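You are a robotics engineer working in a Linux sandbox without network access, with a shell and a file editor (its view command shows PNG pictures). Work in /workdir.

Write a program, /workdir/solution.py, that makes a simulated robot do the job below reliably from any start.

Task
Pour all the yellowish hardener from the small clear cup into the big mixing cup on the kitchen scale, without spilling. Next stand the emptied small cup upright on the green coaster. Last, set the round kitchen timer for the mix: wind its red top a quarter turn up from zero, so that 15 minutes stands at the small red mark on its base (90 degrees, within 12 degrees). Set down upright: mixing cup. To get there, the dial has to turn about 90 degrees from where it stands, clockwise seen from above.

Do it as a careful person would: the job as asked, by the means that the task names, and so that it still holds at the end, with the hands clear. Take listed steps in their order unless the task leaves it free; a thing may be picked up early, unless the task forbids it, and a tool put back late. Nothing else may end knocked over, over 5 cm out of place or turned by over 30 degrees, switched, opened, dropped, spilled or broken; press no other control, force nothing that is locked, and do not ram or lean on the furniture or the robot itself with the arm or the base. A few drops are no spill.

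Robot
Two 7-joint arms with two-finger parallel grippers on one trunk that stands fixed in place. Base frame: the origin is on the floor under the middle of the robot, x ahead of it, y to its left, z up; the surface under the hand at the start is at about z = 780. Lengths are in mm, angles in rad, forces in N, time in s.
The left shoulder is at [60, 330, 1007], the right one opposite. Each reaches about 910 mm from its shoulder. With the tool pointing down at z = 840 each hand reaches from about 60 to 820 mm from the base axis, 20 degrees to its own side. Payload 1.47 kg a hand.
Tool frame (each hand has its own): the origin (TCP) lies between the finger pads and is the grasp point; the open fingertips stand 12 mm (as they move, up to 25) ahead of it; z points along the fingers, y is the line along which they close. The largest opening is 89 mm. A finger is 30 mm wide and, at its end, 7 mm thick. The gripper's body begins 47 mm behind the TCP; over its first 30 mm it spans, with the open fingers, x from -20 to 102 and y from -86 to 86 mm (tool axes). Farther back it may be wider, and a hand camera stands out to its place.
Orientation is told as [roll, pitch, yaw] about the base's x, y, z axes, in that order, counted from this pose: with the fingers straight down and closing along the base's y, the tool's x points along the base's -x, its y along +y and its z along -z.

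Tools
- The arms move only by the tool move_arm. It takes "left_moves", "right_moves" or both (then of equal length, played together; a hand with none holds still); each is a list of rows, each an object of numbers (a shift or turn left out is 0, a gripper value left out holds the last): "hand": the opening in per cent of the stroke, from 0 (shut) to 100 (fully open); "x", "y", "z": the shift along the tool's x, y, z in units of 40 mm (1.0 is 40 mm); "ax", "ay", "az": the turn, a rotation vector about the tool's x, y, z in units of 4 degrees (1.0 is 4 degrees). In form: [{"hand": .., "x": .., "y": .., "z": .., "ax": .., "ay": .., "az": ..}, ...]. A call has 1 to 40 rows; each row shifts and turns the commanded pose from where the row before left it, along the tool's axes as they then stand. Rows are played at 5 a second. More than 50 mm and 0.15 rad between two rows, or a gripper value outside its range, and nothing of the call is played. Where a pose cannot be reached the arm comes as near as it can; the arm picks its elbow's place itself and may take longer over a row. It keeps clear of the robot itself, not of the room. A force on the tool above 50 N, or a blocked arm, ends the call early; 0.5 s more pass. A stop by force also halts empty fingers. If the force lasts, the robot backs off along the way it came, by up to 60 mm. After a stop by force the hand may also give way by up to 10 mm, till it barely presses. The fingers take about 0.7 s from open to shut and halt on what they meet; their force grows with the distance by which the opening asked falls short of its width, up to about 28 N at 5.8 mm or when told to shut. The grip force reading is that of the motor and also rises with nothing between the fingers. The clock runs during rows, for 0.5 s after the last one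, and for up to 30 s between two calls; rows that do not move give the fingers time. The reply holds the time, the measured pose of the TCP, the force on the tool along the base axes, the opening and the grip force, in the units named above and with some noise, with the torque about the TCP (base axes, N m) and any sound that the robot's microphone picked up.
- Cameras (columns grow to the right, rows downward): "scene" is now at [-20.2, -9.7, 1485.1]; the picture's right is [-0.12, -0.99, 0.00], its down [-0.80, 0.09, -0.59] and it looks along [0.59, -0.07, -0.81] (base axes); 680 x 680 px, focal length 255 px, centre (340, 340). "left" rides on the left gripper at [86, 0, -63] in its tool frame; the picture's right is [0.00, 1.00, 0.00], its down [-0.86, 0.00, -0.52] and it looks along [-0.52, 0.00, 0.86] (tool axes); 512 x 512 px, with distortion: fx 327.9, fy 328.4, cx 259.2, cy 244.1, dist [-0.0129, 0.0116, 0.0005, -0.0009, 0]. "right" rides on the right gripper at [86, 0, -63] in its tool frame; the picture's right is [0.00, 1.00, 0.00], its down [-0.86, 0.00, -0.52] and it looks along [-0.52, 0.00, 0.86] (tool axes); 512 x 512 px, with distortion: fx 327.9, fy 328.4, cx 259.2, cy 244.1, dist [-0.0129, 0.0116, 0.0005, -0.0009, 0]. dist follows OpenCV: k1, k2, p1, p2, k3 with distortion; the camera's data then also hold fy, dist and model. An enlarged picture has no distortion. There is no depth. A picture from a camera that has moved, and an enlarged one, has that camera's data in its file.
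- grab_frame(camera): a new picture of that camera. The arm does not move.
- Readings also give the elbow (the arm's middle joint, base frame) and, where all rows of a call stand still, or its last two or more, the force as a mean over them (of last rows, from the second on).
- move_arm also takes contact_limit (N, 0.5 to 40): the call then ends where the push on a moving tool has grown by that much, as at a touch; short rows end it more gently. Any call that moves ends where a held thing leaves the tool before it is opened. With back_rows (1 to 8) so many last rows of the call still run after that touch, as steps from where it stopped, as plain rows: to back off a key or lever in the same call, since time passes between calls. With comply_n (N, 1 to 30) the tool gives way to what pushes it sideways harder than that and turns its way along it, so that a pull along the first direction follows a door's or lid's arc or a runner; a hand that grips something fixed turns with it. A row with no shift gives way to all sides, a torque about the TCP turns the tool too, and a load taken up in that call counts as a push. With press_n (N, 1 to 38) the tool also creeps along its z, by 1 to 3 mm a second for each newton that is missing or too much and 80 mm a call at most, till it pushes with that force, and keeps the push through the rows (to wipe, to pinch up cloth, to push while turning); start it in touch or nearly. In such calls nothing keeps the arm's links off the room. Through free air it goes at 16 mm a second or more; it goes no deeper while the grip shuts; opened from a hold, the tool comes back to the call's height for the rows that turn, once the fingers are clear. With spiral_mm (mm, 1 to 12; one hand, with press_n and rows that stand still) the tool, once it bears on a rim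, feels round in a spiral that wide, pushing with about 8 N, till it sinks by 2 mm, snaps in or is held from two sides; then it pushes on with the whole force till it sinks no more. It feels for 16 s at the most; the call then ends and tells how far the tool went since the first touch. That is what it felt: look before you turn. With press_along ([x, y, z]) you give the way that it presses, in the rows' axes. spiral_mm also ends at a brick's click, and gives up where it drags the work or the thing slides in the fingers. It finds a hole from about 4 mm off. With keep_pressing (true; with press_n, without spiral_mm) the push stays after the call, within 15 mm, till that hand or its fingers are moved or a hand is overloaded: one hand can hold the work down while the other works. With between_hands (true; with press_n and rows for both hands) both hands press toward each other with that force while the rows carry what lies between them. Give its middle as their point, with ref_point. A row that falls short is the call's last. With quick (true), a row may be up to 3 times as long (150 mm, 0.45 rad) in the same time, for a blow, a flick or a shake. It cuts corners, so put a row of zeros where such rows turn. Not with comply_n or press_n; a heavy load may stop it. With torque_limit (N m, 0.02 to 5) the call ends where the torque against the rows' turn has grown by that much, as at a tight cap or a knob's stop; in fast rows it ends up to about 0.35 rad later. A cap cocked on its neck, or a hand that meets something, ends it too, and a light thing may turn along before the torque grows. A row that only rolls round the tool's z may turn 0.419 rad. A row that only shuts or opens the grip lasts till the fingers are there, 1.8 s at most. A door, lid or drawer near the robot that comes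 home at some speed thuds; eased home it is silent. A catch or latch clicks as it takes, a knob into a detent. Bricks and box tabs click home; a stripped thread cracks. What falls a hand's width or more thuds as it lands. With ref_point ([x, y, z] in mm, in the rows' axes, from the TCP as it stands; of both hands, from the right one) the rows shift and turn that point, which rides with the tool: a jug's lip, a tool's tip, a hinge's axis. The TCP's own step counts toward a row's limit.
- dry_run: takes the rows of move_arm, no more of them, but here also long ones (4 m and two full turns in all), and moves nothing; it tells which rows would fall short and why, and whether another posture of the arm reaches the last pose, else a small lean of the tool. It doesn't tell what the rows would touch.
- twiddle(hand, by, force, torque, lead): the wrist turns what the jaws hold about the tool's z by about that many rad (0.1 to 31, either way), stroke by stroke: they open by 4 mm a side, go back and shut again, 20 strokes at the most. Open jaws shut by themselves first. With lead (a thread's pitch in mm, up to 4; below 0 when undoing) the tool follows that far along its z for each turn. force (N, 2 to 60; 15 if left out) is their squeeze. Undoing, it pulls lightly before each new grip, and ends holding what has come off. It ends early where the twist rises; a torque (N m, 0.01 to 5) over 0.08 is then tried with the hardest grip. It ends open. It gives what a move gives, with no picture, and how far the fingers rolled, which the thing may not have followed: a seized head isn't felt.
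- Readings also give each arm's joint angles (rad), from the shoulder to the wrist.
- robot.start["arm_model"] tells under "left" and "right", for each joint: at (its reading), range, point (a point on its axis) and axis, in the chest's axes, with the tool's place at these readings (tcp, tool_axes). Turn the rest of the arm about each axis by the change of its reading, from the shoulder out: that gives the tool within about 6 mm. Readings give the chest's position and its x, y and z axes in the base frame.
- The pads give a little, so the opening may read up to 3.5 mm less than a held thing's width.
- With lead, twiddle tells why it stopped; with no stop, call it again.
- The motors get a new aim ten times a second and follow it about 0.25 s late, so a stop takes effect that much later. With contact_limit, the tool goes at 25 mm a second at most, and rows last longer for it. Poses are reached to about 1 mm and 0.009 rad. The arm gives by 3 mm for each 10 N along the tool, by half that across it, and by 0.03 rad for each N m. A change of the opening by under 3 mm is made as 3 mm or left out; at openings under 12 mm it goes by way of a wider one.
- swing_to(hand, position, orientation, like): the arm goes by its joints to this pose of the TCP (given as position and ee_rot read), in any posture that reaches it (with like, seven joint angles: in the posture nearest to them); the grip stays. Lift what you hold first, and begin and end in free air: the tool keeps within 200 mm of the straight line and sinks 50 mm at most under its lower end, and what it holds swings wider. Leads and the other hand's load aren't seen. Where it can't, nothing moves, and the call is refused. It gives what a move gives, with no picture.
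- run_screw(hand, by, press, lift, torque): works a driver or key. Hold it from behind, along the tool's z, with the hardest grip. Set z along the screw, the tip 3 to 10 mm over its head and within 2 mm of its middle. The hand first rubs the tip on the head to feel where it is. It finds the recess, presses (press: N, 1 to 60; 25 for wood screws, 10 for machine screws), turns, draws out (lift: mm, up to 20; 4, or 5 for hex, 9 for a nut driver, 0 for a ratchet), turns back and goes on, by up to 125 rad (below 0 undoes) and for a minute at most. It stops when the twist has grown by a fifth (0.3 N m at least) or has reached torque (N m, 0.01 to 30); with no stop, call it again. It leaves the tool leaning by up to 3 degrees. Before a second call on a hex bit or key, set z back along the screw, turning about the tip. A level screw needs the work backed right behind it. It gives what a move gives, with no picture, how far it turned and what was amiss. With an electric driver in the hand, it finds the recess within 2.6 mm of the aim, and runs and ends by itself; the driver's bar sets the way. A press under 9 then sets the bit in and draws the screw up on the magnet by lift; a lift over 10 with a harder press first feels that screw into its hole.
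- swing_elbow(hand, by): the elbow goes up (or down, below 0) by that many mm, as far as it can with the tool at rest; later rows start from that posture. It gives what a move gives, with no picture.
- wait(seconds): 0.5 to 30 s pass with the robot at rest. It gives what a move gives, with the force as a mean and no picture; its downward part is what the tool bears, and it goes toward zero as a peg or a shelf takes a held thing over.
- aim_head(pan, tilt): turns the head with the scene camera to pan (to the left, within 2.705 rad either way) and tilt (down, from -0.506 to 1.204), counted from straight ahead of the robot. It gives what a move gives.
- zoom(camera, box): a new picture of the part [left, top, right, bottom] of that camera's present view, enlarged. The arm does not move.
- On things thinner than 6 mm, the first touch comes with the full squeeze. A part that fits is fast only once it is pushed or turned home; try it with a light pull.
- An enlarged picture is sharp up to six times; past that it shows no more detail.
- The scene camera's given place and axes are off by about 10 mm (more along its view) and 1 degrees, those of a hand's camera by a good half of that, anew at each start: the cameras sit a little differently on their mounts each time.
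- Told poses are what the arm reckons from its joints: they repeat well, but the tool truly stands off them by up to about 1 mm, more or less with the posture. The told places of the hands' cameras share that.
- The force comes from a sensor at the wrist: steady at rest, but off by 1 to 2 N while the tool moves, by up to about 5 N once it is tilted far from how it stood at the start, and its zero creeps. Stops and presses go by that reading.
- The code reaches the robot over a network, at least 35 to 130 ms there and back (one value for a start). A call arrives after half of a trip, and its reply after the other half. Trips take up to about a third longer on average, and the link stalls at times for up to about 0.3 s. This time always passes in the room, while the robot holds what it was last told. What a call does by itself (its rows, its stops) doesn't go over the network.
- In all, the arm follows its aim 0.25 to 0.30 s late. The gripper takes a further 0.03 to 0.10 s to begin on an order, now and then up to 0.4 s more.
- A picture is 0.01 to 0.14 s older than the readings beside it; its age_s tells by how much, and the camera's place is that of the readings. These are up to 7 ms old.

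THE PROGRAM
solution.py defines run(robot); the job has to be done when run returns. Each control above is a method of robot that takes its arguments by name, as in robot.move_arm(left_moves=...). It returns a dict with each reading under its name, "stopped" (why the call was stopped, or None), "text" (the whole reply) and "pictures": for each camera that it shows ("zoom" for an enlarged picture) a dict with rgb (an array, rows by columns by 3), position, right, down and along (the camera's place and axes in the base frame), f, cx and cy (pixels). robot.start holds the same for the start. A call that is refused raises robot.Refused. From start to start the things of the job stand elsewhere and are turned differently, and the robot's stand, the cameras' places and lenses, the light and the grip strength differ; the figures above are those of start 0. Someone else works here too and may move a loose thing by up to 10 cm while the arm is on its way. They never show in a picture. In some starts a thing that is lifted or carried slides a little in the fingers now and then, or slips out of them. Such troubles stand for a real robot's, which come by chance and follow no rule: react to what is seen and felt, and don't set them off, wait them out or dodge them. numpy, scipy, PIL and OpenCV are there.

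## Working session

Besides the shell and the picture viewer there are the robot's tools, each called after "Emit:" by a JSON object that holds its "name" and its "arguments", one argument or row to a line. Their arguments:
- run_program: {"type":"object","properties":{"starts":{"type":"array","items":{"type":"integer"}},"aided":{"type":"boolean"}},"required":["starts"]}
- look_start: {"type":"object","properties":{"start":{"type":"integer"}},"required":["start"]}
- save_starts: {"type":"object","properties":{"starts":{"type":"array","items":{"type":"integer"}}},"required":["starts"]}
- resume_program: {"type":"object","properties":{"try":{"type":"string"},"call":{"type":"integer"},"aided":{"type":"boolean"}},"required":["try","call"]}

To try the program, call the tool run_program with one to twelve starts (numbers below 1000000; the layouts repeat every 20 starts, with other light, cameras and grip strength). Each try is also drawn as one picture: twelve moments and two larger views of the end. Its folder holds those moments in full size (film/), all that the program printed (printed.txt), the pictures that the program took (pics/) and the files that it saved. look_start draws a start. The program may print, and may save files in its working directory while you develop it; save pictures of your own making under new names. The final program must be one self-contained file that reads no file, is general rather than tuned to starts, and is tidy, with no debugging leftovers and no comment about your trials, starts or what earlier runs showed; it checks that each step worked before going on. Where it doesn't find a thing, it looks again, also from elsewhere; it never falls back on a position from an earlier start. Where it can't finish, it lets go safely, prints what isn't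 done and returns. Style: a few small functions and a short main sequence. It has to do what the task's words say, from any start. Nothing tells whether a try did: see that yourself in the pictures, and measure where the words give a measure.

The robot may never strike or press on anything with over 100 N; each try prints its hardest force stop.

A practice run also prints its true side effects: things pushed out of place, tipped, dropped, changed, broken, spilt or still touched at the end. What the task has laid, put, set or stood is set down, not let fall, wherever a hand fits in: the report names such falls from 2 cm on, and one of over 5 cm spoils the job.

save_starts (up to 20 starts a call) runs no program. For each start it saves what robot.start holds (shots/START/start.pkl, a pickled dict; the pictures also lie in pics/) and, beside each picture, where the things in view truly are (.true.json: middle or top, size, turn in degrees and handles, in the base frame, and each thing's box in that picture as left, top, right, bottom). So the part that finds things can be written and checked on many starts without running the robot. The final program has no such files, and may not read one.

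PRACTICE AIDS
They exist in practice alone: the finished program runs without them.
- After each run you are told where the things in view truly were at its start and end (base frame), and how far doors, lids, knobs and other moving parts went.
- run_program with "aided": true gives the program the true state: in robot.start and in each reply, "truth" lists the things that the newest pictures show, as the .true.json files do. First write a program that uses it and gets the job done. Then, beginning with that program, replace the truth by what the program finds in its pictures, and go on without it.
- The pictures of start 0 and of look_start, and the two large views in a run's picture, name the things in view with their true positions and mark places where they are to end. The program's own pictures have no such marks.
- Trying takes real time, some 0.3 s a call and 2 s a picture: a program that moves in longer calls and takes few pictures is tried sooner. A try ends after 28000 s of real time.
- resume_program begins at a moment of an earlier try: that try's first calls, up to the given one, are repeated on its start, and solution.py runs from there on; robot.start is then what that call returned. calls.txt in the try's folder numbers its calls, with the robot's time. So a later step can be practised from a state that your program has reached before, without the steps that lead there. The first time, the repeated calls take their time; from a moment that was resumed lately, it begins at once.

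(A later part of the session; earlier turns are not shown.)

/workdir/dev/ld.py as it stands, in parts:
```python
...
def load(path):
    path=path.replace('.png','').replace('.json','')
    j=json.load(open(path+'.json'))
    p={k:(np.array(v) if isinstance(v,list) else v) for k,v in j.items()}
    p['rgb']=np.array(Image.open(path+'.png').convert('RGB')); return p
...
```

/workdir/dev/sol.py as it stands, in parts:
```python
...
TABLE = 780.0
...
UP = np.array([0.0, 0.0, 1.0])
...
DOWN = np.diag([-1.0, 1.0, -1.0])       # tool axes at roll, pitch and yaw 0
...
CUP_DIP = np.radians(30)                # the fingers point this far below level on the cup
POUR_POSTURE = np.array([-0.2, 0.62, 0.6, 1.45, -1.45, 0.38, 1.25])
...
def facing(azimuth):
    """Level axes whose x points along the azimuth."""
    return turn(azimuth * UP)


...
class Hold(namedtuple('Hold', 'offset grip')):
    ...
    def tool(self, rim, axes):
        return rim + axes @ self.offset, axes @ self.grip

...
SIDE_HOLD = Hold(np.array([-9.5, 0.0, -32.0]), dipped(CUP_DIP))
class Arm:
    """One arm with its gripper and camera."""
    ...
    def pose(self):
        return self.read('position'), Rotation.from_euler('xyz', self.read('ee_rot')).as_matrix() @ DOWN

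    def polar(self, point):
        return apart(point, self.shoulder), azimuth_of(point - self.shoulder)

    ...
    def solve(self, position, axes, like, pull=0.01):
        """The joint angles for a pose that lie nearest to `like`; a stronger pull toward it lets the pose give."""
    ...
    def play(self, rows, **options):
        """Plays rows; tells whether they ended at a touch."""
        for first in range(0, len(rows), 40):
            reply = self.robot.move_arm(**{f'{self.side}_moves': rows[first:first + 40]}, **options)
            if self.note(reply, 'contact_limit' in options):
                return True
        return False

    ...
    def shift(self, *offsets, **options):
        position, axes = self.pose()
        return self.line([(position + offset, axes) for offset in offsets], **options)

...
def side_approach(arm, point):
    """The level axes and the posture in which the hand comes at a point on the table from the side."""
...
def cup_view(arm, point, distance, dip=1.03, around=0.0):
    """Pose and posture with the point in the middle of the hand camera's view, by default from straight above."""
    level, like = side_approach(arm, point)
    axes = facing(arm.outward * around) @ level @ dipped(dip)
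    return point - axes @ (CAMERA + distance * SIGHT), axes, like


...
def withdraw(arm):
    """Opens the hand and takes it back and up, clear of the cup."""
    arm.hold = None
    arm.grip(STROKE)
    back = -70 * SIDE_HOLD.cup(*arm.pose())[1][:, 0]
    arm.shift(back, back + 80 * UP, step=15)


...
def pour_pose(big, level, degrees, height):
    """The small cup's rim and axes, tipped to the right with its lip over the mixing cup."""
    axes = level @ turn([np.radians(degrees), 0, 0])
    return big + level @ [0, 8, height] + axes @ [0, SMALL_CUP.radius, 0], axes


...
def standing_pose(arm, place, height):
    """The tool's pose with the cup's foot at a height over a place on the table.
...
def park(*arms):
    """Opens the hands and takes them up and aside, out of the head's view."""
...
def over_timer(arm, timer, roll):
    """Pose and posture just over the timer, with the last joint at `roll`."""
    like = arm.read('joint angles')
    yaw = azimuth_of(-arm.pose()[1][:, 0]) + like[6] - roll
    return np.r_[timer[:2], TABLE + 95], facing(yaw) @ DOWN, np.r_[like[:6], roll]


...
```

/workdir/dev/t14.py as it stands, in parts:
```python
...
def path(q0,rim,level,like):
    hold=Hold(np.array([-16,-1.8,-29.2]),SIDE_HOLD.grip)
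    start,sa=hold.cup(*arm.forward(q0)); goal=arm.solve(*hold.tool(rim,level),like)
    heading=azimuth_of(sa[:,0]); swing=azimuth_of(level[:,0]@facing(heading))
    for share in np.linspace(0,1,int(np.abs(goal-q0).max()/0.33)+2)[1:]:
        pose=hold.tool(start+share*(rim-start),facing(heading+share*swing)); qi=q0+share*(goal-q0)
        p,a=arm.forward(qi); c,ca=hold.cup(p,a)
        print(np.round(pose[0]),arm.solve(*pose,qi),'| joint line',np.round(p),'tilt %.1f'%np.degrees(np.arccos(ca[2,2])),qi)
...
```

Emit:
{"name": "run_program", "arguments": {
  "starts": [1002,1003,1004,1005,1006,1007,1008,1009,1010,1011,1012,1013]
}}

```text
start 1002: the program ran to its end; ended at 182 s after 156 calls; force stops 0; side effects: none; picture: runs/029_start1002/film.png
truly, at the start (base frame, mm): small mixing cup middle [224.0, 263.0, 825.0], turned -83.0 degrees; mixing cup middle [799.0, 135.0, 882.0], turned 75.0 degrees; resin coaster middle [331.0, 113.0, 784.0], turned 107.0 degrees; dial middle [427.0, -5.0, 828.0], turned to 0.0 degrees (shut 0.0, open 355.0)
truly, at the end (base frame, mm): small mixing cup middle [332.0, 113.0, 834.0], turned -75.0 degrees; mixing cup middle [799.0, 135.0, 882.0], turned 75.0 degrees; resin coaster middle [331.0, 113.0, 784.0], turned 107.0 degrees; dial middle [428.0, -4.0, 828.0], turned to 90.9 degrees (shut 0.0, open 355.0); kitchen timer middle [428.0, -4.0, 797.0], turned 96.0 degrees; glove box middle [597.0, -156.0, 812.0], turned -97.0 degrees; power key middle [719.0, 154.0, 801.0], slid to -0.0 (shut 0.0, open 2.0); kitchen scale middle [792.0, 129.0, 792.0], turned -78.0 degrees
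truly, parts that move: dial turns from 0 (shut) to 355 (open) degrees: 0 at the start, 0 to 92.6 on the way, 90.9 at the end; power key slides from 0 (shut) to 2 (open) mm: -0 at the start, -0 to -0 on the way, -0 at the end; tare key slides from 0 (shut) to 2 (open) mm: -0 at the start, -0 to -0 on the way, -0 at the end

start 1003: the program ran to its end; ended at 185 s after 154 calls; force stops 0; side effects: none; picture: runs/029_start1003/film.png
truly, at the start (base frame, mm): small mixing cup middle [452.0, 260.0, 825.0], turned -3.0 degrees; mixing cup middle [849.0, 135.0, 882.0], turned 75.0 degrees; resin coaster middle [302.0, 238.0, 784.0], turned 98.0 degrees; dial middle [342.0, -302.0, 828.0], turned to 0.0 degrees (shut 0.0, open 355.0)
truly, at the end (base frame, mm): small mixing cup middle [303.0, 235.0, 834.0], turned -37.0 degrees; mixing cup middle [849.0, 135.0, 882.0], turned 75.0 degrees; resin coaster middle [302.0, 237.0, 784.0], turned 98.0 degrees; dial middle [342.0, -302.0, 828.0], turned to 89.8 degrees (shut 0.0, open 355.0); kitchen timer middle [342.0, -302.0, 797.0], turned 66.0 degrees; glove box middle [647.0, -156.0, 812.0], turned -98.0 degrees
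truly, parts that move: dial turns from 0 (shut) to 355 (open) degrees: 0 at the start, 0 to 92 on the way, 89.8 at the end; power key slides from 0 (shut) to 2 (open) mm: -0 at the start, -0 to -0 on the way, -0 at the end; tare key slides from 0 (shut) to 2 (open) mm: -0 at the start, -0 to -0 on the way, -0 at the end

start 1004: the program ran to its end; ended at 190 s after 153 calls; force stops 0; side effects: none; picture: runs/029_start1004/film.png
truly, at the start (base frame, mm): small mixing cup middle [463.0, 24.0, 825.0], turned -43.0 degrees; mixing cup middle [849.0, 85.0, 882.0], turned 75.0 degrees; resin coaster middle [314.0, -20.0, 784.0], turned -149.0 degrees; dial middle [374.0, -427.0, 828.0], turned to 0.0 degrees (shut 0.0, open 355.0)
truly, at the end (base frame, mm): small mixing cup middle [315.0, -18.0, 834.0], turned -75.0 degrees; mixing cup middle [849.0, 85.0, 882.0], turned 75.0 degrees; resin coaster middle [314.0, -20.0, 784.0], turned -149.0 degrees; dial middle [375.0, -427.0, 828.0], turned to 89.9 degrees (shut 0.0, open 355.0); kitchen timer middle [375.0, -427.0, 797.0], turned -142.0 degrees; glove box middle [647.0, -206.0, 812.0], turned -97.0 degrees; latex glove middle [619.0, -722.0, 846.0]; glove box middle [623.0, -731.0, 813.0], turned -84.0 degrees
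truly, parts that move: dial turns from 0 (shut) to 355 (open) degrees: 0 at the start, 0 to 92 on the way, 89.9 at the end; power key slides from 0 (shut) to 2 (open) mm: -0 at the start, -0 to -0 on the way, -0 at the end; tare key slides from 0 (shut) to 2 (open) mm: -0 at the start, -0 to -0 on the way, -0 at the end

start 1005: the program ran to its end; ended at 193 s after 157 calls; force stops 0; side effects: none; picture: runs/029_start1005/film.png
truly, at the start (base frame, mm): small mixing cup middle [423.0, 158.0, 825.0], turned -160.0 degrees; mixing cup middle [799.0, 85.0, 882.0], turned 75.0 degrees; resin coaster middle [234.0, 184.0, 784.0], turned -180.0 degrees; dial middle [283.0, -405.0, 828.0], turned to 0.0 degrees (shut 0.0, open 355.0)
truly, at the end (base frame, mm): small mixing cup middle [235.0, 185.0, 834.0], turned 170.0 degrees; mixing cup middle [799.0, 85.0, 882.0], turned 75.0 degrees; resin coaster middle [234.0, 184.0, 784.0], turned -180.0 degrees; dial middle [283.0, -405.0, 828.0], turned to 89.7 degrees (shut 0.0, open 355.0); kitchen timer middle [283.0, -405.0, 797.0], turned 50.0 degrees; glove box middle [597.0, -206.0, 812.0], turned -97.0 degrees; latex glove middle [559.0, -694.0, 853.0]; latex glove middle [569.0, -722.0, 846.0]
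truly, parts that move: dial turns from 0 (shut) to 355 (open) degrees: 0 at the start, 0 to 91.8 on the way, 89.7 at the end; power key slides from 0 (shut) to 2 (open) mm: -0 at the start, -0 to -0 on the way, -0 at the end; tare key slides from 0 (shut) to 2 (open) mm: -0 at the start, -0 to -0 on the way, -0 at the end

start 1006: the program ran to its end; ended at 187 s after 154 calls; force stops 0; side effects: none; picture: runs/029_start1006/film.png
truly, at the start (base frame, mm): small mixing cup middle [267.0, 199.0, 825.0], turned -33.0 degrees; mixing cup middle [799.0, 185.0, 882.0], turned 75.0 degrees; resin coaster middle [312.0, 54.0, 784.0], turned 168.0 degrees; dial middle [340.0, -153.0, 828.0], turned to 0.0 degrees (shut 0.0, open 355.0); kitchen timer middle [340.0, -153.0, 797.0], turned -154.0 degrees
truly, at the end (base frame, mm): small mixing cup middle [311.0, 52.0, 834.0], turned -27.0 degrees; mixing cup middle [799.0, 185.0, 882.0], turned 75.0 degrees; resin coaster middle [312.0, 54.0, 784.0], turned 168.0 degrees; dial middle [341.0, -153.0, 828.0], turned to 90.5 degrees (shut 0.0, open 355.0); kitchen timer middle [341.0, -153.0, 797.0], turned -154.0 degrees; glove box middle [597.0, -106.0, 812.0], turned -98.0 degrees
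truly, parts that move: dial turns from 0 (shut) to 355 (open) degrees: 0 at the start, 0 to 92.4 on the way, 90.5 at the end; power key slides from 0 (shut) to 2 (open) mm: -0 at the start, -0 to -0 on the way, -0 at the end; tare key slides from 0 (shut) to 2 (open) mm: -0 at the start, -0 to -0 on the way, -0 at the end

start 1007: the program ran to its end; ended at 181 s after 155 calls; force stops 0; side effects: none; picture: runs/029_start1007/film.png
truly, at the start (base frame, mm): small mixing cup middle [223.0, 207.0, 825.0], turned -1.0 degrees; mixing cup middle [799.0, 135.0, 882.0], turned 75.0 degrees; resin coaster middle [255.0, -90.0, 784.0], turned -40.0 degrees; dial middle [393.0, -126.0, 828.0], turned to 0.0 degrees (shut 0.0, open 355.0); kitchen timer middle [393.0, -126.0, 797.0], turned -17.0 degrees
truly, at the end (base frame, mm): small mixing cup middle [254.0, -90.0, 834.0], turned -1.0 degrees; mixing cup middle [799.0, 135.0, 882.0], turned 75.0 degrees; resin coaster middle [255.0, -90.0, 784.0], turned -40.0 degrees; dial middle [394.0, -126.0, 828.0], turned to 90.1 degrees (shut 0.0, open 355.0); kitchen timer middle [394.0, -126.0, 797.0], turned -17.0 degrees; glove box middle [597.0, -156.0, 812.0], turned -98.0 degrees; tare key middle [736.0, 76.0, 801.0], slid to -0.0 (shut 0.0, open 2.0)
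truly, parts that move: dial turns from 0 (shut) to 355 (open) degrees: 0 at the start, 0 to 92.2 on the way, 90.1 at the end; power key slides from 0 (shut) to 2 (open) mm: -0 at the start, -0 to -0 on the way, -0 at the end; tare key slides from 0 (shut) to 2 (open) mm: -0 at the start, -0 to -0 on the way, -0 at the end

start 1008: the program ran to its end; ended at 192 s after 153 calls; force stops 0; side effects: none; picture: runs/029_start1008/film.png
truly, at the start (base frame, mm): small mixing cup middle [394.0, 91.0, 825.0], turned 2.0 degrees; mixing cup middle [849.0, 135.0, 882.0], turned 75.0 degrees; resin coaster middle [288.0, -52.0, 784.0], turned 90.0 degrees; dial middle [438.0, -171.0, 828.0], turned to 0.0 degrees (shut 0.0, open 355.0)
truly, at the end (base frame, mm): small mixing cup middle [289.0, -51.0, 834.0], turned -18.0 degrees; mixing cup middle [849.0, 135.0, 882.0], turned 75.0 degrees; resin coaster middle [288.0, -52.0, 784.0], turned 90.0 degrees; dial middle [439.0, -170.0, 828.0], turned to 90.3 degrees (shut 0.0, open 355.0); kitchen timer middle [439.0, -170.0, 797.0], turned -45.0 degrees; glove box middle [647.0, -156.0, 812.0], turned -98.0 degrees
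truly, parts that move: dial turns from 0 (shut) to 355 (open) degrees: 0 at the start, 0 to 92.5 on the way, 90.3 at the end; power key slides from 0 (shut) to 2 (open) mm: -0 at the start, -0 to -0 on the way, -0 at the end; tare key slides from 0 (shut) to 2 (open) mm: -0 at the start, -0 to -0 on the way, -0 at the end

start 1009: the program ran to its end; ended at 196 s after 153 calls; force stops 0; side effects: none; picture: runs/029_start1009/film.png
truly, at the start (base frame, mm): small mixing cup middle [313.0, 132.0, 825.0], turned -83.0 degrees; mixing cup middle [849.0, 85.0, 882.0], turned 75.0 degrees; resin coaster middle [311.0, -31.0, 784.0], turned -14.0 degrees; dial middle [487.0, -282.0, 828.0], turned to 0.0 degrees (shut 0.0, open 355.0); kitchen timer middle [487.0, -282.0, 797.0], turned 18.0 degrees
truly, at the end (base frame, mm): small mixing cup middle [312.0, -30.0, 834.0], turned -86.0 degrees; mixing cup middle [849.0, 85.0, 882.0], turned 75.0 degrees; resin coaster middle [311.0, -31.0, 784.0], turned -14.0 degrees; dial middle [488.0, -282.0, 828.0], turned to 89.6 degrees (shut 0.0, open 355.0); kitchen timer middle [488.0, -282.0, 797.0], turned 18.0 degrees; glove box middle [647.0, -206.0, 812.0], turned -97.0 degrees; latex glove middle [609.0, -694.0, 853.0]
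truly, parts that move: dial turns from 0 (shut) to 355 (open) degrees: 0 at the start, 0 to 91.8 on the way, 89.6 at the end; power key slides from 0 (shut) to 2 (open) mm: -0 at the start, -0 to -0 on the way, -0 at the end; tare key slides from 0 (shut) to 2 (open) mm: -0 at the start, -0 to -0 on the way, -0 at the end

start 1010: the program ran to its end; ended at 178 s after 155 calls; force stops 0; side effects: none; picture: runs/029_start1010/film.png
truly, at the start (base frame, mm): small mixing cup middle [435.0, 175.0, 825.0], turned 173.0 degrees; mixing cup middle [799.0, 85.0, 882.0], turned 75.0 degrees; resin coaster middle [291.0, 84.0, 784.0], turned 64.0 degrees; dial middle [400.0, -258.0, 828.0], turned to 0.0 degrees (shut 0.0, open 355.0); kitchen timer middle [400.0, -258.0, 797.0], turned -66.0 degrees
truly, at the end (base frame, mm): small mixing cup middle [292.0, 85.0, 834.0], turned 141.0 degrees; mixing cup middle [799.0, 85.0, 882.0], turned 75.0 degrees; resin coaster middle [291.0, 84.0, 784.0], turned 64.0 degrees; dial middle [401.0, -258.0, 828.0], turned to 90.0 degrees (shut 0.0, open 355.0); kitchen timer middle [401.0, -258.0, 797.0], turned -66.0 degrees; glove box middle [597.0, -206.0, 812.0], turned -98.0 degrees
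truly, parts that move: dial turns from 0 (shut) to 355 (open) degrees: 0 at the start, 0 to 92 on the way, 90 at the end; power key slides from 0 (shut) to 2 (open) mm: -0 at the start, -0 to -0 on the way, -0 at the end; tare key slides from 0 (shut) to 2 (open) mm: -0 at the start, -0 to -0 on the way, -0 at the end

start 1011: the program ran to its end; ended at 183 s after 155 calls; force stops 0; side effects: none; picture: runs/029_start1011/film.png
truly, at the start (base frame, mm): small mixing cup middle [277.0, 240.0, 825.0], turned -134.0 degrees; mixing cup middle [799.0, 135.0, 882.0], turned 75.0 degrees; resin coaster middle [331.0, 9.0, 784.0], turned -143.0 degrees; dial middle [304.0, -245.0, 828.0], turned to 0.0 degrees (shut 0.0, open 355.0); kitchen timer middle [304.0, -245.0, 797.0], turned -123.0 degrees
truly, at the end (base frame, mm): small mixing cup middle [331.0, 9.0, 834.0], turned -141.0 degrees; mixing cup middle [799.0, 135.0, 882.0], turned 75.0 degrees; resin coaster middle [331.0, 9.0, 784.0], turned -143.0 degrees; dial middle [306.0, -245.0, 828.0], turned to 88.2 degrees (shut 0.0, open 355.0); kitchen timer middle [306.0, -245.0, 797.0], turned -126.0 degrees; glove box middle [597.0, -156.0, 812.0], turned -98.0 degrees
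truly, parts that move: dial turns from 0 (shut) to 355 (open) degrees: 0 at the start, 0 to 90 on the way, 88.2 at the end; power key slides from 0 (shut) to 2 (open) mm: -0 at the start, -0 to -0 on the way, -0 at the end; tare key slides from 0 (shut) to 2 (open) mm: -0 at the start, -0 to -0 on the way, -0 at the end

start 1012: the program ran to its end; ended at 180 s after 154 calls; force stops 0; side effects: none; picture: runs/029_start1012/film.png
truly, at the start (base frame, mm): small mixing cup middle [497.0, 18.0, 825.0], turned 122.0 degrees; mixing cup middle [849.0, 135.0, 882.0], turned 75.0 degrees; resin coaster middle [348.0, 23.0, 784.0], turned -144.0 degrees; dial middle [332.0, -226.0, 828.0], turned to 0.0 degrees (shut 0.0, open 355.0); kitchen timer middle [332.0, -226.0, 797.0], turned -50.0 degrees
truly, at the end (base frame, mm): small mixing cup middle [349.0, 23.0, 834.0], turned 99.0 degrees; mixing cup middle [849.0, 135.0, 882.0], turned 75.0 degrees; resin coaster middle [348.0, 23.0, 784.0], turned -144.0 degrees; dial middle [333.0, -226.0, 828.0], turned to 90.4 degrees (shut 0.0, open 355.0); kitchen timer middle [333.0, -226.0, 797.0], turned -50.0 degrees; glove box middle [647.0, -156.0, 812.0], turned -98.0 degrees
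truly, parts that move: dial turns from 0 (shut) to 355 (open) degrees: 0 at the start, 0 to 92.1 on the way, 90.4 at the end; power key slides from 0 (shut) to 2 (open) mm: -0 at the start, -0 to -0 on the way, -0 at the end; tare key slides from 0 (shut) to 2 (open) mm: -0 at the start, -0 to -0 on the way, -0 at the end

start 1013: the program ran to its end; ended at 196 s after 155 calls; force stops 0; side effects: none; picture: runs/029_start1013/film.png
truly, at the start (base frame, mm): small mixing cup middle [374.0, 223.0, 825.0], turned 131.0 degrees; mixing cup middle [849.0, 135.0, 882.0], turned 75.0 degrees; resin coaster middle [355.0, -55.0, 784.0], turned 51.0 degrees; dial middle [360.0, -253.0, 828.0], turned to 0.0 degrees (shut 0.0, open 355.0)
truly, at the end (base frame, mm): small mixing cup middle [356.0, -52.0, 834.0], turned 111.0 degrees; mixing cup middle [849.0, 135.0, 882.0], turned 75.0 degrees; resin coaster middle [355.0, -55.0, 784.0], turned 51.0 degrees; dial middle [361.0, -253.0, 828.0], turned to 88.6 degrees (shut 0.0, open 355.0); kitchen timer middle [361.0, -253.0, 797.0], turned -91.0 degrees; glove box middle [647.0, -156.0, 812.0], turned -98.0 degrees
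truly, parts that move: dial turns from 0 (shut) to 355 (open) degrees: 0 at the start, 0 to 90.7 on the way, 88.6 at the end; power key slides from 0 (shut) to 2 (open) mm: -0 at the start, -0 to -0 on the way, -0 at the end; tare key slides from 0 (shut) to 2 (open) mm: -0 at the start, -0 to -0 on the way, -0 at the end
```

```bash
cd /workdir && cat > dev/proof.py <<'E'
import sys, glob, json, re, numpy as np
from PIL import Image, ImageDraw
ds=sorted(glob.glob('runs/%s_*'%sys.argv[1]))[int(sys.argv[2]):int(sys.argv[3])]
S=210; im=Image.new('RGB',(S*len(ds),S*4))
for k,d in enumerate(ds):
    L=sorted(glob.glob(d+'/pics/*_left.png')); J=[json.load(open(f[:-4]+'.json')) for f in L]
    tilt=[i for i,j in enumerate(J) if abs(j['right'][2])>0.55]
    Z=sorted(glob.glob(d+'/pics/*_zoom.png'))[-5:]
    def mark(f):
        a=np.asarray(Image.open(f).convert('RGB').resize((128,128))).astype(float)+10
        r=(a[...,0]/a[...,1]>2.6); import scipy.ndimage as n
        lab,c=n.label(r); sz=np.bincount(lab.ravel())[1:]
        if c<2: return -1e9
        o=np.argsort(-sz)[1]+1; return -abs(np.where(lab==o)[1].mean()-64)
    for r,f in enumerate([L[tilt[0]],L[tilt[-1]],L[-1],max(Z,key=mark)]):
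        im.paste(Image.open(f).convert('RGB').resize((S,S)),(k*S,r*S))
    ImageDraw.Draw(im).text((k*S+3,3),d[9:],fill='yellow')
im.save('dev/proof.png')
E
python3 dev/proof.py 029 0 6
```

```text
(no output)
```

View /workdir/dev/proof.png

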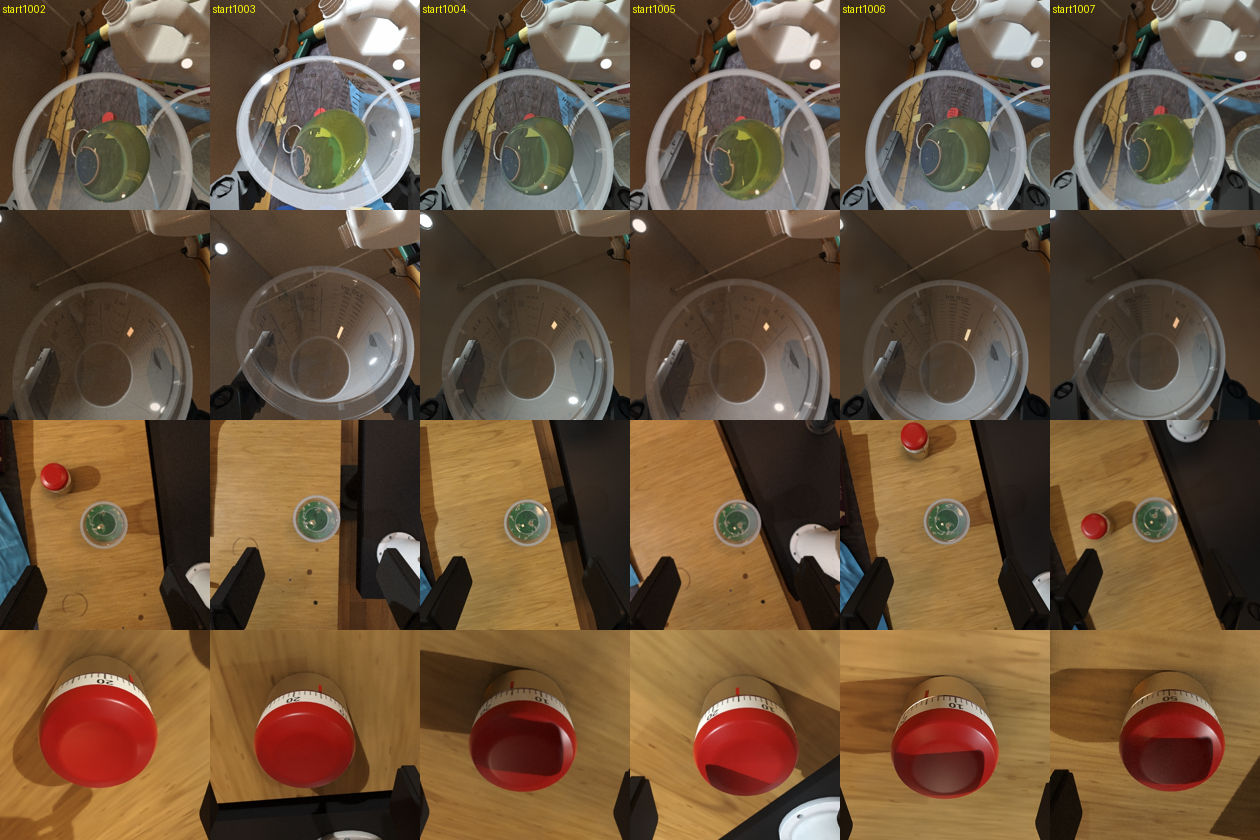

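Emit:
{"name": "run_program", "arguments": {
  "starts": [2014,2015,2016,2017,2018,2019,2020,2021,53781,77139,91234,640467]
}}

```text
start 2014: the program ran to its end; ended at 178 s after 152 calls; force stops 0; side effects: none; picture: runs/030_start2014/film.png
truly, at the start (base frame, mm): small mixing cup middle [294.0, 164.0, 825.0], turned -73.0 degrees; mixing cup middle [799.0, 135.0, 882.0], turned 75.0 degrees; resin coaster middle [439.0, -33.0, 784.0], turned -125.0 degrees; dial middle [304.0, -99.0, 828.0], turned to 0.0 degrees (shut 0.0, open 355.0)
truly, at the end (base frame, mm): small mixing cup middle [440.0, -33.0, 834.0], turned -57.0 degrees; mixing cup middle [799.0, 135.0, 882.0], turned 75.0 degrees; resin coaster middle [440.0, -37.0, 784.0], turned -125.0 degrees; dial middle [305.0, -98.0, 828.0], turned to 90.4 degrees (shut 0.0, open 355.0); kitchen timer middle [305.0, -98.0, 797.0], turned -95.0 degrees; glove box middle [597.0, -156.0, 812.0], turned -98.0 degrees
truly, parts that move: dial turns from 0 (shut) to 355 (open) degrees: 0 at the start, 0 to 92.4 on the way, 90.4 at the end; power key slides from 0 (shut) to 2 (open) mm: -0 at the start, -0 to -0 on the way, -0 at the end; tare key slides from 0 (shut) to 2 (open) mm: -0 at the start, -0 to -0 on the way, -0 at the end
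Once more: stopped in row 2 (left hand): the held thing left the tool; the commanded pose is now the measured one.

start 2015: the program ran to its end; ended at 188 s after 153 calls; force stops 0; side effects: none; picture: runs/030_start2015/film.png
truly, at the start (base frame, mm): small mixing cup middle [284.0, 247.0, 825.0], turned -116.0 degrees; mixing cup middle [799.0, 135.0, 882.0], turned 75.0 degrees; resin coaster middle [397.0, 25.0, 784.0], turned -55.0 degrees; dial middle [311.0, -99.0, 828.0], turned to 0.0 degrees (shut 0.0, open 355.0); kitchen timer middle [311.0, -99.0, 797.0], turned 0.0 degrees
truly, at the end (base frame, mm): small mixing cup middle [396.0, 27.0, 834.0], turned -113.0 degrees; mixing cup middle [799.0, 135.0, 882.0], turned 75.0 degrees; resin coaster middle [397.0, 25.0, 784.0], turned -55.0 degrees; dial middle [312.0, -98.0, 828.0], turned to 89.8 degrees (shut 0.0, open 355.0); kitchen timer middle [312.0, -98.0, 797.0], turned 0.0 degrees; glove box middle [597.0, -156.0, 812.0], turned -98.0 degrees
truly, parts that move: dial turns from 0 (shut) to 355 (open) degrees: 0 at the start, 0 to 91.8 on the way, 89.8 at the end; power key slides from 0 (shut) to 2 (open) mm: -0 at the start, -0 to -0 on the way, -0 at the end; tare key slides from 0 (shut) to 2 (open) mm: -0 at the start, -0 to -0 on the way, -0 at the end

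start 2016: the program ran to its end; ended at 185 s after 153 calls; force stops 0; side effects: none; picture: runs/030_start2016/film.png
truly, at the start (base frame, mm): small mixing cup middle [359.0, 275.0, 825.0], turned -66.0 degrees; mixing cup middle [799.0, 185.0, 882.0], turned 75.0 degrees; resin coaster middle [367.0, 13.0, 784.0], turned -166.0 degrees; dial middle [322.0, -120.0, 828.0], turned to 0.0 degrees (shut 0.0, open 355.0)
truly, at the end (base frame, mm): small mixing cup middle [367.0, 13.0, 834.0], turned -87.0 degrees; mixing cup middle [799.0, 185.0, 882.0], turned 75.0 degrees; resin coaster middle [367.0, 13.0, 784.0], turned -166.0 degrees; dial middle [324.0, -118.0, 828.0], turned to 87.8 degrees (shut 0.0, open 355.0); kitchen timer middle [324.0, -118.0, 797.0], turned 4.0 degrees; glove box middle [597.0, -106.0, 812.0], turned -98.0 degrees
truly, parts that move: dial turns from 0 (shut) to 355 (open) degrees: 0 at the start, 0 to 89.6 on the way, 87.8 at the end; power key slides from 0 (shut) to 2 (open) mm: -0 at the start, -0 to -0 on the way, -0 at the end; tare key slides from 0 (shut) to 2 (open) mm: -0 at the start, -0 to -0 on the way, -0 at the end

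start 2017: the program ran to its end; ended at 182 s after 153 calls; force stops 0; side effects: none; picture: runs/030_start2017/film.png
truly, at the start (base frame, mm): small mixing cup middle [236.0, 82.0, 825.0], turned -101.0 degrees; mixing cup middle [799.0, 85.0, 882.0], turned 75.0 degrees; resin coaster middle [261.0, -56.0, 784.0], turned -173.0 degrees; dial middle [263.0, -331.0, 828.0], turned to 0.0 degrees (shut 0.0, open 355.0)
truly, at the end (base frame, mm): small mixing cup middle [260.0, -59.0, 834.0], turned -86.0 degrees; mixing cup middle [799.0, 85.0, 882.0], turned 75.0 degrees; resin coaster middle [259.0, -60.0, 784.0], turned -173.0 degrees; dial middle [263.0, -331.0, 828.0], turned to 90.5 degrees (shut 0.0, open 355.0); kitchen timer middle [263.0, -331.0, 797.0], turned 161.0 degrees; glove box middle [597.0, -206.0, 812.0], turned -98.0 degrees
truly, parts that move: dial turns from 0 (shut) to 355 (open) degrees: 0 at the start, 0 to 92.2 on the way, 90.5 at the end; power key slides from 0 (shut) to 2 (open) mm: -0 at the start, -0 to -0 on the way, -0 at the end; tare key slides from 0 (shut) to 2 (open) mm: -0 at the start, -0 to -0 on the way, -0 at the end

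start 2018: the program ran to its end; ended at 187 s after 156 calls; force stops 0; side effects: none; picture: runs/030_start2018/film.png
truly, at the start (base frame, mm): small mixing cup middle [375.0, 300.0, 825.0], turned -63.0 degrees; mixing cup middle [799.0, 185.0, 882.0], turned 75.0 degrees; resin coaster middle [283.0, 144.0, 784.0], turned -130.0 degrees; dial middle [419.0, -177.0, 828.0], turned to 0.0 degrees (shut 0.0, open 355.0); kitchen timer middle [419.0, -177.0, 797.0], turned 174.0 degrees
truly, at the end (base frame, mm): small mixing cup middle [283.0, 147.0, 834.0], turned -103.0 degrees; mixing cup middle [799.0, 185.0, 882.0], turned 75.0 degrees; resin coaster middle [283.0, 144.0, 784.0], turned -130.0 degrees; dial middle [420.0, -177.0, 828.0], turned to 90.1 degrees (shut 0.0, open 355.0); kitchen timer middle [420.0, -177.0, 797.0], turned 174.0 degrees; glove box middle [597.0, -106.0, 812.0], turned -98.0 degrees
truly, parts that move: dial turns from 0 (shut) to 355 (open) degrees: 0 at the start, 0 to 91.9 on the way, 90.1 at the end; power key slides from 0 (shut) to 2 (open) mm: -0 at the start, -0 to -0 on the way, -0 at the end; tare key slides from 0 (shut) to 2 (open) mm: -0 at the start, -0 to -0 on the way, -0 at the end

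start 2019: the program ran to its end; ended at 188 s after 153 calls; force stops 0; side effects: none; picture: runs/030_start2019/film.png
truly, at the start (base frame, mm): small mixing cup middle [339.0, 175.0, 825.0], turned -151.0 degrees; mixing cup middle [799.0, 85.0, 882.0], turned 75.0 degrees; resin coaster middle [378.0, -126.0, 784.0], turned -140.0 degrees; dial middle [361.0, -398.0, 828.0], turned to 0.0 degrees (shut 0.0, open 355.0)
truly, at the end (base frame, mm): small mixing cup middle [380.0, -125.0, 834.0], turned -147.0 degrees; mixing cup middle [799.0, 85.0, 882.0], turned 75.0 degrees; resin coaster middle [378.0, -126.0, 784.0], turned -140.0 degrees; dial middle [362.0, -398.0, 828.0], turned to 90.0 degrees (shut 0.0, open 355.0); kitchen timer middle [362.0, -398.0, 797.0], turned -14.0 degrees; glove box middle [597.0, -206.0, 812.0], turned -98.0 degrees; latex glove middle [559.0, -694.0, 853.0]; latex glove middle [569.0, -722.0, 846.0]; glove box middle [573.0, -731.0, 813.0], turned -84.0 degrees
truly, parts that move: dial turns from 0 (shut) to 355 (open) degrees: 0 at the start, 0 to 92.1 on the way, 90 at the end; power key slides from 0 (shut) to 2 (open) mm: -0 at the start, -0 to -0 on the way, -0 at the end; tare key slides from 0 (shut) to 2 (open) mm: -0 at the start, -0 to -0 on the way, -0 at the end

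start 2020: the program ran to its end; ended at 184 s after 153 calls; force stops 0; side effects: none; picture: runs/030_start2020/film.png
truly, at the start (base frame, mm): small mixing cup middle [294.0, 117.0, 825.0], turned -168.0 degrees; mixing cup middle [799.0, 135.0, 882.0], turned 75.0 degrees; resin coaster middle [267.0, -35.0, 784.0], turned 167.0 degrees; dial middle [261.0, -160.0, 828.0], turned to 0.0 degrees (shut 0.0, open 355.0); kitchen timer middle [261.0, -160.0, 797.0], turned 57.0 degrees
truly, at the end (base frame, mm): small mixing cup middle [267.0, -34.0, 834.0], turned -173.0 degrees; mixing cup middle [799.0, 135.0, 882.0], turned 75.0 degrees; resin coaster middle [267.0, -35.0, 784.0], turned 167.0 degrees; dial middle [262.0, -159.0, 828.0], turned to 87.3 degrees (shut 0.0, open 355.0); kitchen timer middle [262.0, -159.0, 797.0], turned 54.0 degrees; glove box middle [597.0, -156.0, 812.0], turned -98.0 degrees
truly, parts that move: dial turns from 0 (shut) to 355 (open) degrees: 0 at the start, 0 to 89.2 on the way, 87.3 at the end; power key slides from 0 (shut) to 2 (open) mm: -0 at the start, -0 to -0 on the way, -0 at the end; tare key slides from 0 (shut) to 2 (open) mm: -0 at the start, -0 to -0 on the way, -0 at the end

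start 2021: the program ran to its end; ended at 194 s after 153 calls; force stops 0; side effects: none; picture: runs/030_start2021/film.png
truly, at the start (base frame, mm): small mixing cup middle [387.0, 174.0, 825.0], turned 49.0 degrees; mixing cup middle [799.0, 85.0, 882.0], turned 75.0 degrees; resin coaster middle [425.0, -77.0, 784.0], turned -141.0 degrees; dial middle [236.0, -281.0, 828.0], turned to 0.0 degrees (shut 0.0, open 355.0)
truly, at the end (base frame, mm): small mixing cup middle [426.0, -77.0, 834.0], turned 45.0 degrees; mixing cup middle [799.0, 85.0, 882.0], turned 75.0 degrees; resin coaster middle [425.0, -81.0, 784.0], turned -141.0 degrees; dial middle [236.0, -282.0, 828.0], turned to 90.1 degrees (shut 0.0, open 355.0); kitchen timer middle [236.0, -282.0, 797.0], turned 82.0 degrees; glove box middle [597.0, -206.0, 812.0], turned -98.0 degrees
truly, parts that move: dial turns from 0 (shut) to 355 (open) degrees: 0 at the start, 0 to 92.2 on the way, 90.1 at the end; power key slides from 0 (shut) to 2 (open) mm: -0 at the start, -0 to -0 on the way, -0 at the end; tare key slides from 0 (shut) to 2 (open) mm: -0 at the start, -0 to -0 on the way, -0 at the end

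start 53781: the program ran to its end; ended at 182 s after 152 calls; force stops 0; side effects: none; picture: runs/030_start53781/film.png
truly, at the start (base frame, mm): small mixing cup middle [387.0, 174.0, 825.0], turned 49.0 degrees; mixing cup middle [799.0, 85.0, 882.0], turned 75.0 degrees; resin coaster middle [425.0, -77.0, 784.0], turned -141.0 degrees; dial middle [236.0, -281.0, 828.0], turned to 0.0 degrees (shut 0.0, open 355.0); kitchen timer middle [236.0, -281.0, 797.0], turned 82.0 degrees
truly, at the end (base frame, mm): small mixing cup middle [424.0, -76.0, 834.0], turned 46.0 degrees; mixing cup middle [799.0, 85.0, 882.0], turned 75.0 degrees; resin coaster middle [425.0, -77.0, 784.0], turned -141.0 degrees; dial middle [237.0, -281.0, 828.0], turned to 90.2 degrees (shut 0.0, open 355.0); kitchen timer middle [237.0, -281.0, 797.0], turned 82.0 degrees; glove box middle [597.0, -206.0, 812.0], turned -98.0 degrees
truly, parts that move: dial turns from 0 (shut) to 355 (open) degrees: 0 at the start, 0 to 92.1 on the way, 90.2 at the end; power key slides from 0 (shut) to 2 (open) mm: -0 at the start, -0 to -0 on the way, -0 at the end; tare key slides from 0 (shut) to 2 (open) mm: -0 at the start, -0 to -0 on the way, -0 at the end

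start 77139: the program ran to its end; ended at 180 s after 153 calls; force stops 0; side effects: none; picture: runs/030_start77139/film.png
truly, at the start (base frame, mm): small mixing cup middle [339.0, 175.0, 825.0], turned -151.0 degrees; mixing cup middle [799.0, 85.0, 882.0], turned 75.0 degrees; resin coaster middle [378.0, -126.0, 784.0], turned -140.0 degrees; dial middle [361.0, -398.0, 828.0], turned to 0.0 degrees (shut 0.0, open 355.0)
truly, at the end (base frame, mm): small mixing cup middle [379.0, -123.0, 834.0], turned -143.0 degrees; mixing cup middle [799.0, 85.0, 882.0], turned 75.0 degrees; resin coaster middle [378.0, -126.0, 784.0], turned -140.0 degrees; dial middle [362.0, -399.0, 828.0], turned to 90.1 degrees (shut 0.0, open 355.0); kitchen timer middle [362.0, -399.0, 797.0], turned -14.0 degrees; glove box middle [597.0, -206.0, 812.0], turned -98.0 degrees; latex glove middle [559.0, -694.0, 853.0]; latex glove middle [569.0, -722.0, 846.0]; glove box middle [573.0, -731.0, 813.0], turned -84.0 degrees
truly, parts that move: dial turns from 0 (shut) to 355 (open) degrees: 0 at the start, 0 to 92.2 on the way, 90.1 at the end; power key slides from 0 (shut) to 2 (open) mm: -0 at the start, -0 to -0 on the way, -0 at the end; tare key slides from 0 (shut) to 2 (open) mm: -0 at the start, -0 to -0 on the way, -0 at the end

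start 91234: the program ran to its end; ended at 191 s after 154 calls; force stops 0; side effects: none; picture: runs/030_start91234/film.png
truly, at the start (base frame, mm): small mixing cup middle [294.0, 164.0, 825.0], turned -73.0 degrees; mixing cup middle [799.0, 135.0, 882.0], turned 75.0 degrees; resin coaster middle [439.0, -33.0, 784.0], turned -125.0 degrees; dial middle [304.0, -99.0, 828.0], turned to 0.0 degrees (shut 0.0, open 355.0); kitchen timer middle [304.0, -99.0, 797.0], turned -95.0 degrees
truly, at the end (base frame, mm): small mixing cup middle [439.0, -32.0, 834.0], turned -55.0 degrees; mixing cup middle [799.0, 135.0, 882.0], turned 75.0 degrees; resin coaster middle [439.0, -33.0, 784.0], turned -125.0 degrees; dial middle [305.0, -98.0, 828.0], turned to 90.4 degrees (shut 0.0, open 355.0); kitchen timer middle [305.0, -98.0, 797.0], turned -94.0 degrees; glove box middle [597.0, -156.0, 812.0], turned -98.0 degrees
truly, parts that move: dial turns from 0 (shut) to 355 (open) degrees: 0 at the start, 0 to 92.4 on the way, 90.4 at the end; power key slides from 0 (shut) to 2 (open) mm: -0 at the start, -0 to -0 on the way, -0 at the end; tare key slides from 0 (shut) to 2 (open) mm: -0 at the start, -0 to -0 on the way, -0 at the end

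start 640467: the program ran to its end; ended at 184 s after 155 calls; force stops 0; side effects: none; picture: runs/030_start640467/film.png
truly, at the start (base frame, mm): small mixing cup middle [223.0, 207.0, 825.0], turned -1.0 degrees; mixing cup middle [799.0, 135.0, 882.0], turned 75.0 degrees; resin coaster middle [255.0, -90.0, 784.0], turned -40.0 degrees; dial middle [393.0, -126.0, 828.0], turned to 0.0 degrees (shut 0.0, open 355.0); kitchen timer middle [393.0, -126.0, 797.0], turned -17.0 degrees
truly, at the end (base frame, mm): small mixing cup middle [255.0, -87.0, 834.0], turned -5.0 degrees; mixing cup middle [799.0, 135.0, 882.0], turned 75.0 degrees; resin coaster middle [255.0, -90.0, 784.0], turned -40.0 degrees; dial middle [394.0, -125.0, 828.0], turned to 89.3 degrees (shut 0.0, open 355.0); kitchen timer middle [394.0, -125.0, 797.0], turned -17.0 degrees; glove box middle [597.0, -156.0, 812.0], turned -98.0 degrees; tare key middle [736.0, 76.0, 801.0], slid to -0.0 (shut 0.0, open 2.0)
truly, parts that move: dial turns from 0 (shut) to 355 (open) degrees: 0 at the start, 0 to 91.3 on the way, 89.3 at the end; power key slides from 0 (shut) to 2 (open) mm: -0 at the start, -0 to -0 on the way, -0 at the end; tare key slides from 0 (shut) to 2 (open) mm: -0 at the start, -0 to -0 on the way, -0 at the end
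```

```bash
cd /workdir && ls dev | tr '\n' ' '; head -30 dev/fake.py; cat > dev/reachgrid.py <<'E'
import pickle, numpy as np, glob, sys
sys.path.insert(0,'/workdir/dev')
import sol
from sol import *
class R: start=pickle.load(open(sorted(glob.glob('/workdir/shots/*/start.pkl'))[0],'rb'))
L=Arm(R,'left'); Rr=Arm(R,'right'); L.hold=SIDE_HOLD
def ok(a,p,ax,like):
    try: q=a.solve(p,ax,like); return np.abs(q-like).max()
    except OutOfReach: return 9
print('left: worst posture deviation (9 = unreachable)')
for y in range(400,-221,-60):
    row=[]
    for x in range(200,581,54):
        rim=np.array([x,y,869.5]); level,like=side_approach(L,rim)
        P=[cup_view(L,rim,270),cup_view(L,rim,180),cup_view(L,rim,190,CUP_DIP),(*SIDE_HOLD.tool(rim+level@[-70,0,20],level),like),(*SIDE_HOLD.tool(rim,level),like),(*standing_pose(L,rim,-10),like)]
        row.append(max(ok(L,*p) for p in P))
    print(y,np.round(row,1))
print('right')
for y in range(120,-541,-60):
    row=[]
    for x in range(200,581,54):
        pt=np.array([x,y,834.]); d,radial=Rr.polar(pt)
        if d<290: yaw,like=radial+0.53,[radial+0.9,-0.6,-0.55,2.4,2.8,-1.3,0]
        else: yaw,like=radial+np.pi,[radial,-0.2,0,2.2,0,1.2,0]
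        like[6]=-2.4; like=np.array(like)
        row.append(max(ok(Rr,np.r_[x,y,TABLE+h],facing(yaw+2.4)@DOWN,like) for h in (240,95,60)))
    print(y,np.round(row,1))
E
python3 dev/reachgrid.py
```

```text
drop.py drop2.py endure.py events.py exp.py fake.py fall.py flip.py k4.py kin.py ld.py lib.py looks.sh m130.png model.py mont.py plan.py plan2.py plan3.py plan4.py proof.png proof.py r1.py r2.py r3.py r4.py sim.py sl.sh sol.py sol_v1.py sol_v2.py sol_v3.py sol_v4.py st.py stale.py t1.py t10.py t11.py t12.py t13.py t14.py t15.py t16.py t17.py t18.py t19.py t2.py t20.py t21.py t22.py t23.py t24.py t25.py t26.py t27.py t3.py t4.py t5.py t6.py t7.py t8.py t9.py tour.py vis.py wrap.py wrapq.py import sys,pickle,numpy as np
sys.path.insert(0,'/workdir/dev')
import sol
from sol import *
np.set_printoptions(precision=2,suppress=True,linewidth=190)
class R: pass
r=R(); r.start=pickle.load(open('/workdir/shots/17/start.pkl','rb'))
class Fake(Arm):
    def __init__(s,side='left'): super().__init__(r,side); s.q=Arm.read(s,'joint angles'); s.trace=[]
    def read(s,n): return s.q.copy() if n=='joint angles' else s.forward(s.q)[0]
    def pose(s): return s.forward(s.q)
    def swing(s,p,a,like):
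        q=s.solve(p,a,like); s.trace+= [s.q+t*(q-s.q) for t in (.25,.5,.75,1)]; s.q=q
    def line(s,poses,**k):
        for p,a in poses: s.swing(p,a,s.q)
sol.check_hold=lambda arm:None
def layouts():
    import json
    for i in range(20):
        T={}
        for c in ('scene','left','right'):
            for t in json.load(open(f'/workdir/shots/{i}/pics/000_{c}.true.json'))['things']: T[t['name']]=np.array(t['centre'])
        yield i,T
left: worst posture deviation (9 = unreachable)
400 [1.  0.9 0.9 0.9 1.1 1.4 1.6 1.7]
340 [1.  0.9 0.9 0.9 1.1 1.3 1.6 1.7]
280 [1.  0.9 0.9 0.9 1.1 1.3 1.6 1.7]
220 [0.9 0.9 0.8 1.  1.2 1.4 1.6 1.8]
160 [0.9 0.9 0.9 1.1 1.3 1.5 1.7 1.8]
100 [0.9 0.9 1.  1.2 1.4 1.6 1.7 1.8]
40 [1.  1.1 1.2 1.4 1.5 1.7 1.8 1.9]
-20 [1.2 1.3 1.4 1.5 1.7 1.8 1.9 1.7]
-80 [1.4 1.5 1.6 1.7 1.8 1.9 1.7 1.8]
-140 [1.7 1.7 1.8 1.8 1.9 1.7 1.8 1.5]
-200 [1.8 1.8 1.9 1.7 1.8 1.4 1.5 1.5]
right
120 [0.5 0.4 0.5 0.6 0.7 1.  1.3 9. ]
60 [0.5 0.5 0.5 0.4 0.5 0.7 0.9 1.3]
0 [0.5 0.5 0.5 0.5 0.4 0.5 0.7 1. ]
-60 [0.6 0.5 0.5 0.5 0.5 0.4 0.6 0.8]
-120 [0.9 1.  0.5 0.5 0.5 0.5 0.5 0.7]
-180 [0.6 0.6 0.6 0.5 0.5 0.5 0.4 0.6]
-240 [0.6 0.6 0.9 0.6 0.5 0.5 0.5 0.5]
-300 [0.5 0.6 0.8 0.6 0.5 0.5 0.5 0.5]
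-360 [0.5 0.6 0.8 0.6 0.5 0.5 0.5 0.5]
-420 [0.6 0.6 0.9 0.6 0.5 0.5 0.5 0.5]
-480 [0.6 0.6 0.6 0.5 0.5 0.5 0.4 0.6]
-540 [0.9 1.  0.5 0.5 0.5 0.5 0.5 0.7]
```

```bash
cd /workdir && cp solution.py dev/final_v5.py && cat > dev/tour2.py <<'E'

# ======== dev only: phantom tour over the edges of the areas ========
def run(robot):
    left, right = Arm(robot, 'left'), Arm(robot, 'right')
    Arm.note = lambda s, reply, may_touch=False: (setattr(s, 'state', reply), reply['stopped'] and print('stop', reply['stopped'][:50]))[1] and False
    globals()['measure_hold'] = lambda arm: True
    def tryit(tag, f, *a):
        try: f(*a)
        except OutOfReach as e: print('FAIL', tag, str(e)[:50])
    def line(arm, tag, poses, **k):
        arm.line(poses, **k); e = np.linalg.norm(arm.pose()[0] - poses[-1][0])
        if e > 4: print('SHORT', tag, round(e))
    part = int(abs(robot.start['left_position'][0])) % 2
    cups = [[(205, 340), (210, 20), (520, 340), (330, 360)], [(530, -20), (200, 130), (300, -30), (540, 180)]][part]
    coasters = [[(480, -160), (215, 290), (215, -150), (500, 250)], [(350, -180), (210, 60), (340, 320), (520, 30)]][part]
    timers = [[(215, -330), (520, -470), (220, -480), (230, -20), (215, -200)], [(530, 40), (300, 60), (345, -330), (355, -330), (350, -500)]][part]
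    for c, k, big in zip(cups, coasters, [(799, 185), (849, 85), (799, 85), (849, 185)]):
        left.hold = None; park(left, right)
        rim = np.r_[c, 869.5]; tryit(('hover', c), hover_empty, left, rim)
        aside = 1.1 if left.polar(rim)[0] > 330 else -1.2
        for i, v in enumerate([cup_view(left, rim, 270), cup_view(left, rim, 180, around=aside), cup_view(left, rim, 180), cup_view(left, rim, 190, CUP_DIP)]):
            tryit(('view', i, c), left.swing, *v)
        level, like = side_approach(left, rim)
        for o in ([-70, 0, 20], [-45, 0, 0], [0, 0, 0]): line(left, ('reach', c), [SIDE_HOLD.tool(rim + level @ o, level)])
        left.hold = SIDE_HOLD; left.shift(100 * UP); big = np.r_[big, 964.]
        tryit(('big', c), hover_before_big, left, big); lv = facing(left.polar(big)[1] + 0.26)
        tryit(('pour', c), carry, left, *pour_pose(big, lv, 0, 200), POUR_POSTURE)
        pl = np.r_[k, 789.]; tryit(('coaster', k), hover_loaded, left, pl)
        line(left, ('stand', k), [standing_pose(left, pl, h) for h in (90, 9)])
        withdraw(left); tryit(('check', k), hover_empty, left, pl)
    for t in timers:
        park(left, right); pt = np.r_[t, 834.]; tryit(('timer', t), hover_timer, right, pt)
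        for roll in [*np.linspace(-2.4, 2.4, 5), -2.3]: tryit(('roll', roll, t), right.swing, *over_timer(right, pt, roll))
        line(right, ('down', t), [(np.r_[t, 840.], right.pose()[1])]); right.play([{'az': 1.45}] * 16); right.shift(50 * UP)
    print('done', part)
E
cat dev/sol.py dev/tour2.py > solution.py; python3 -c "import solution"
```

```text
(no output)
```

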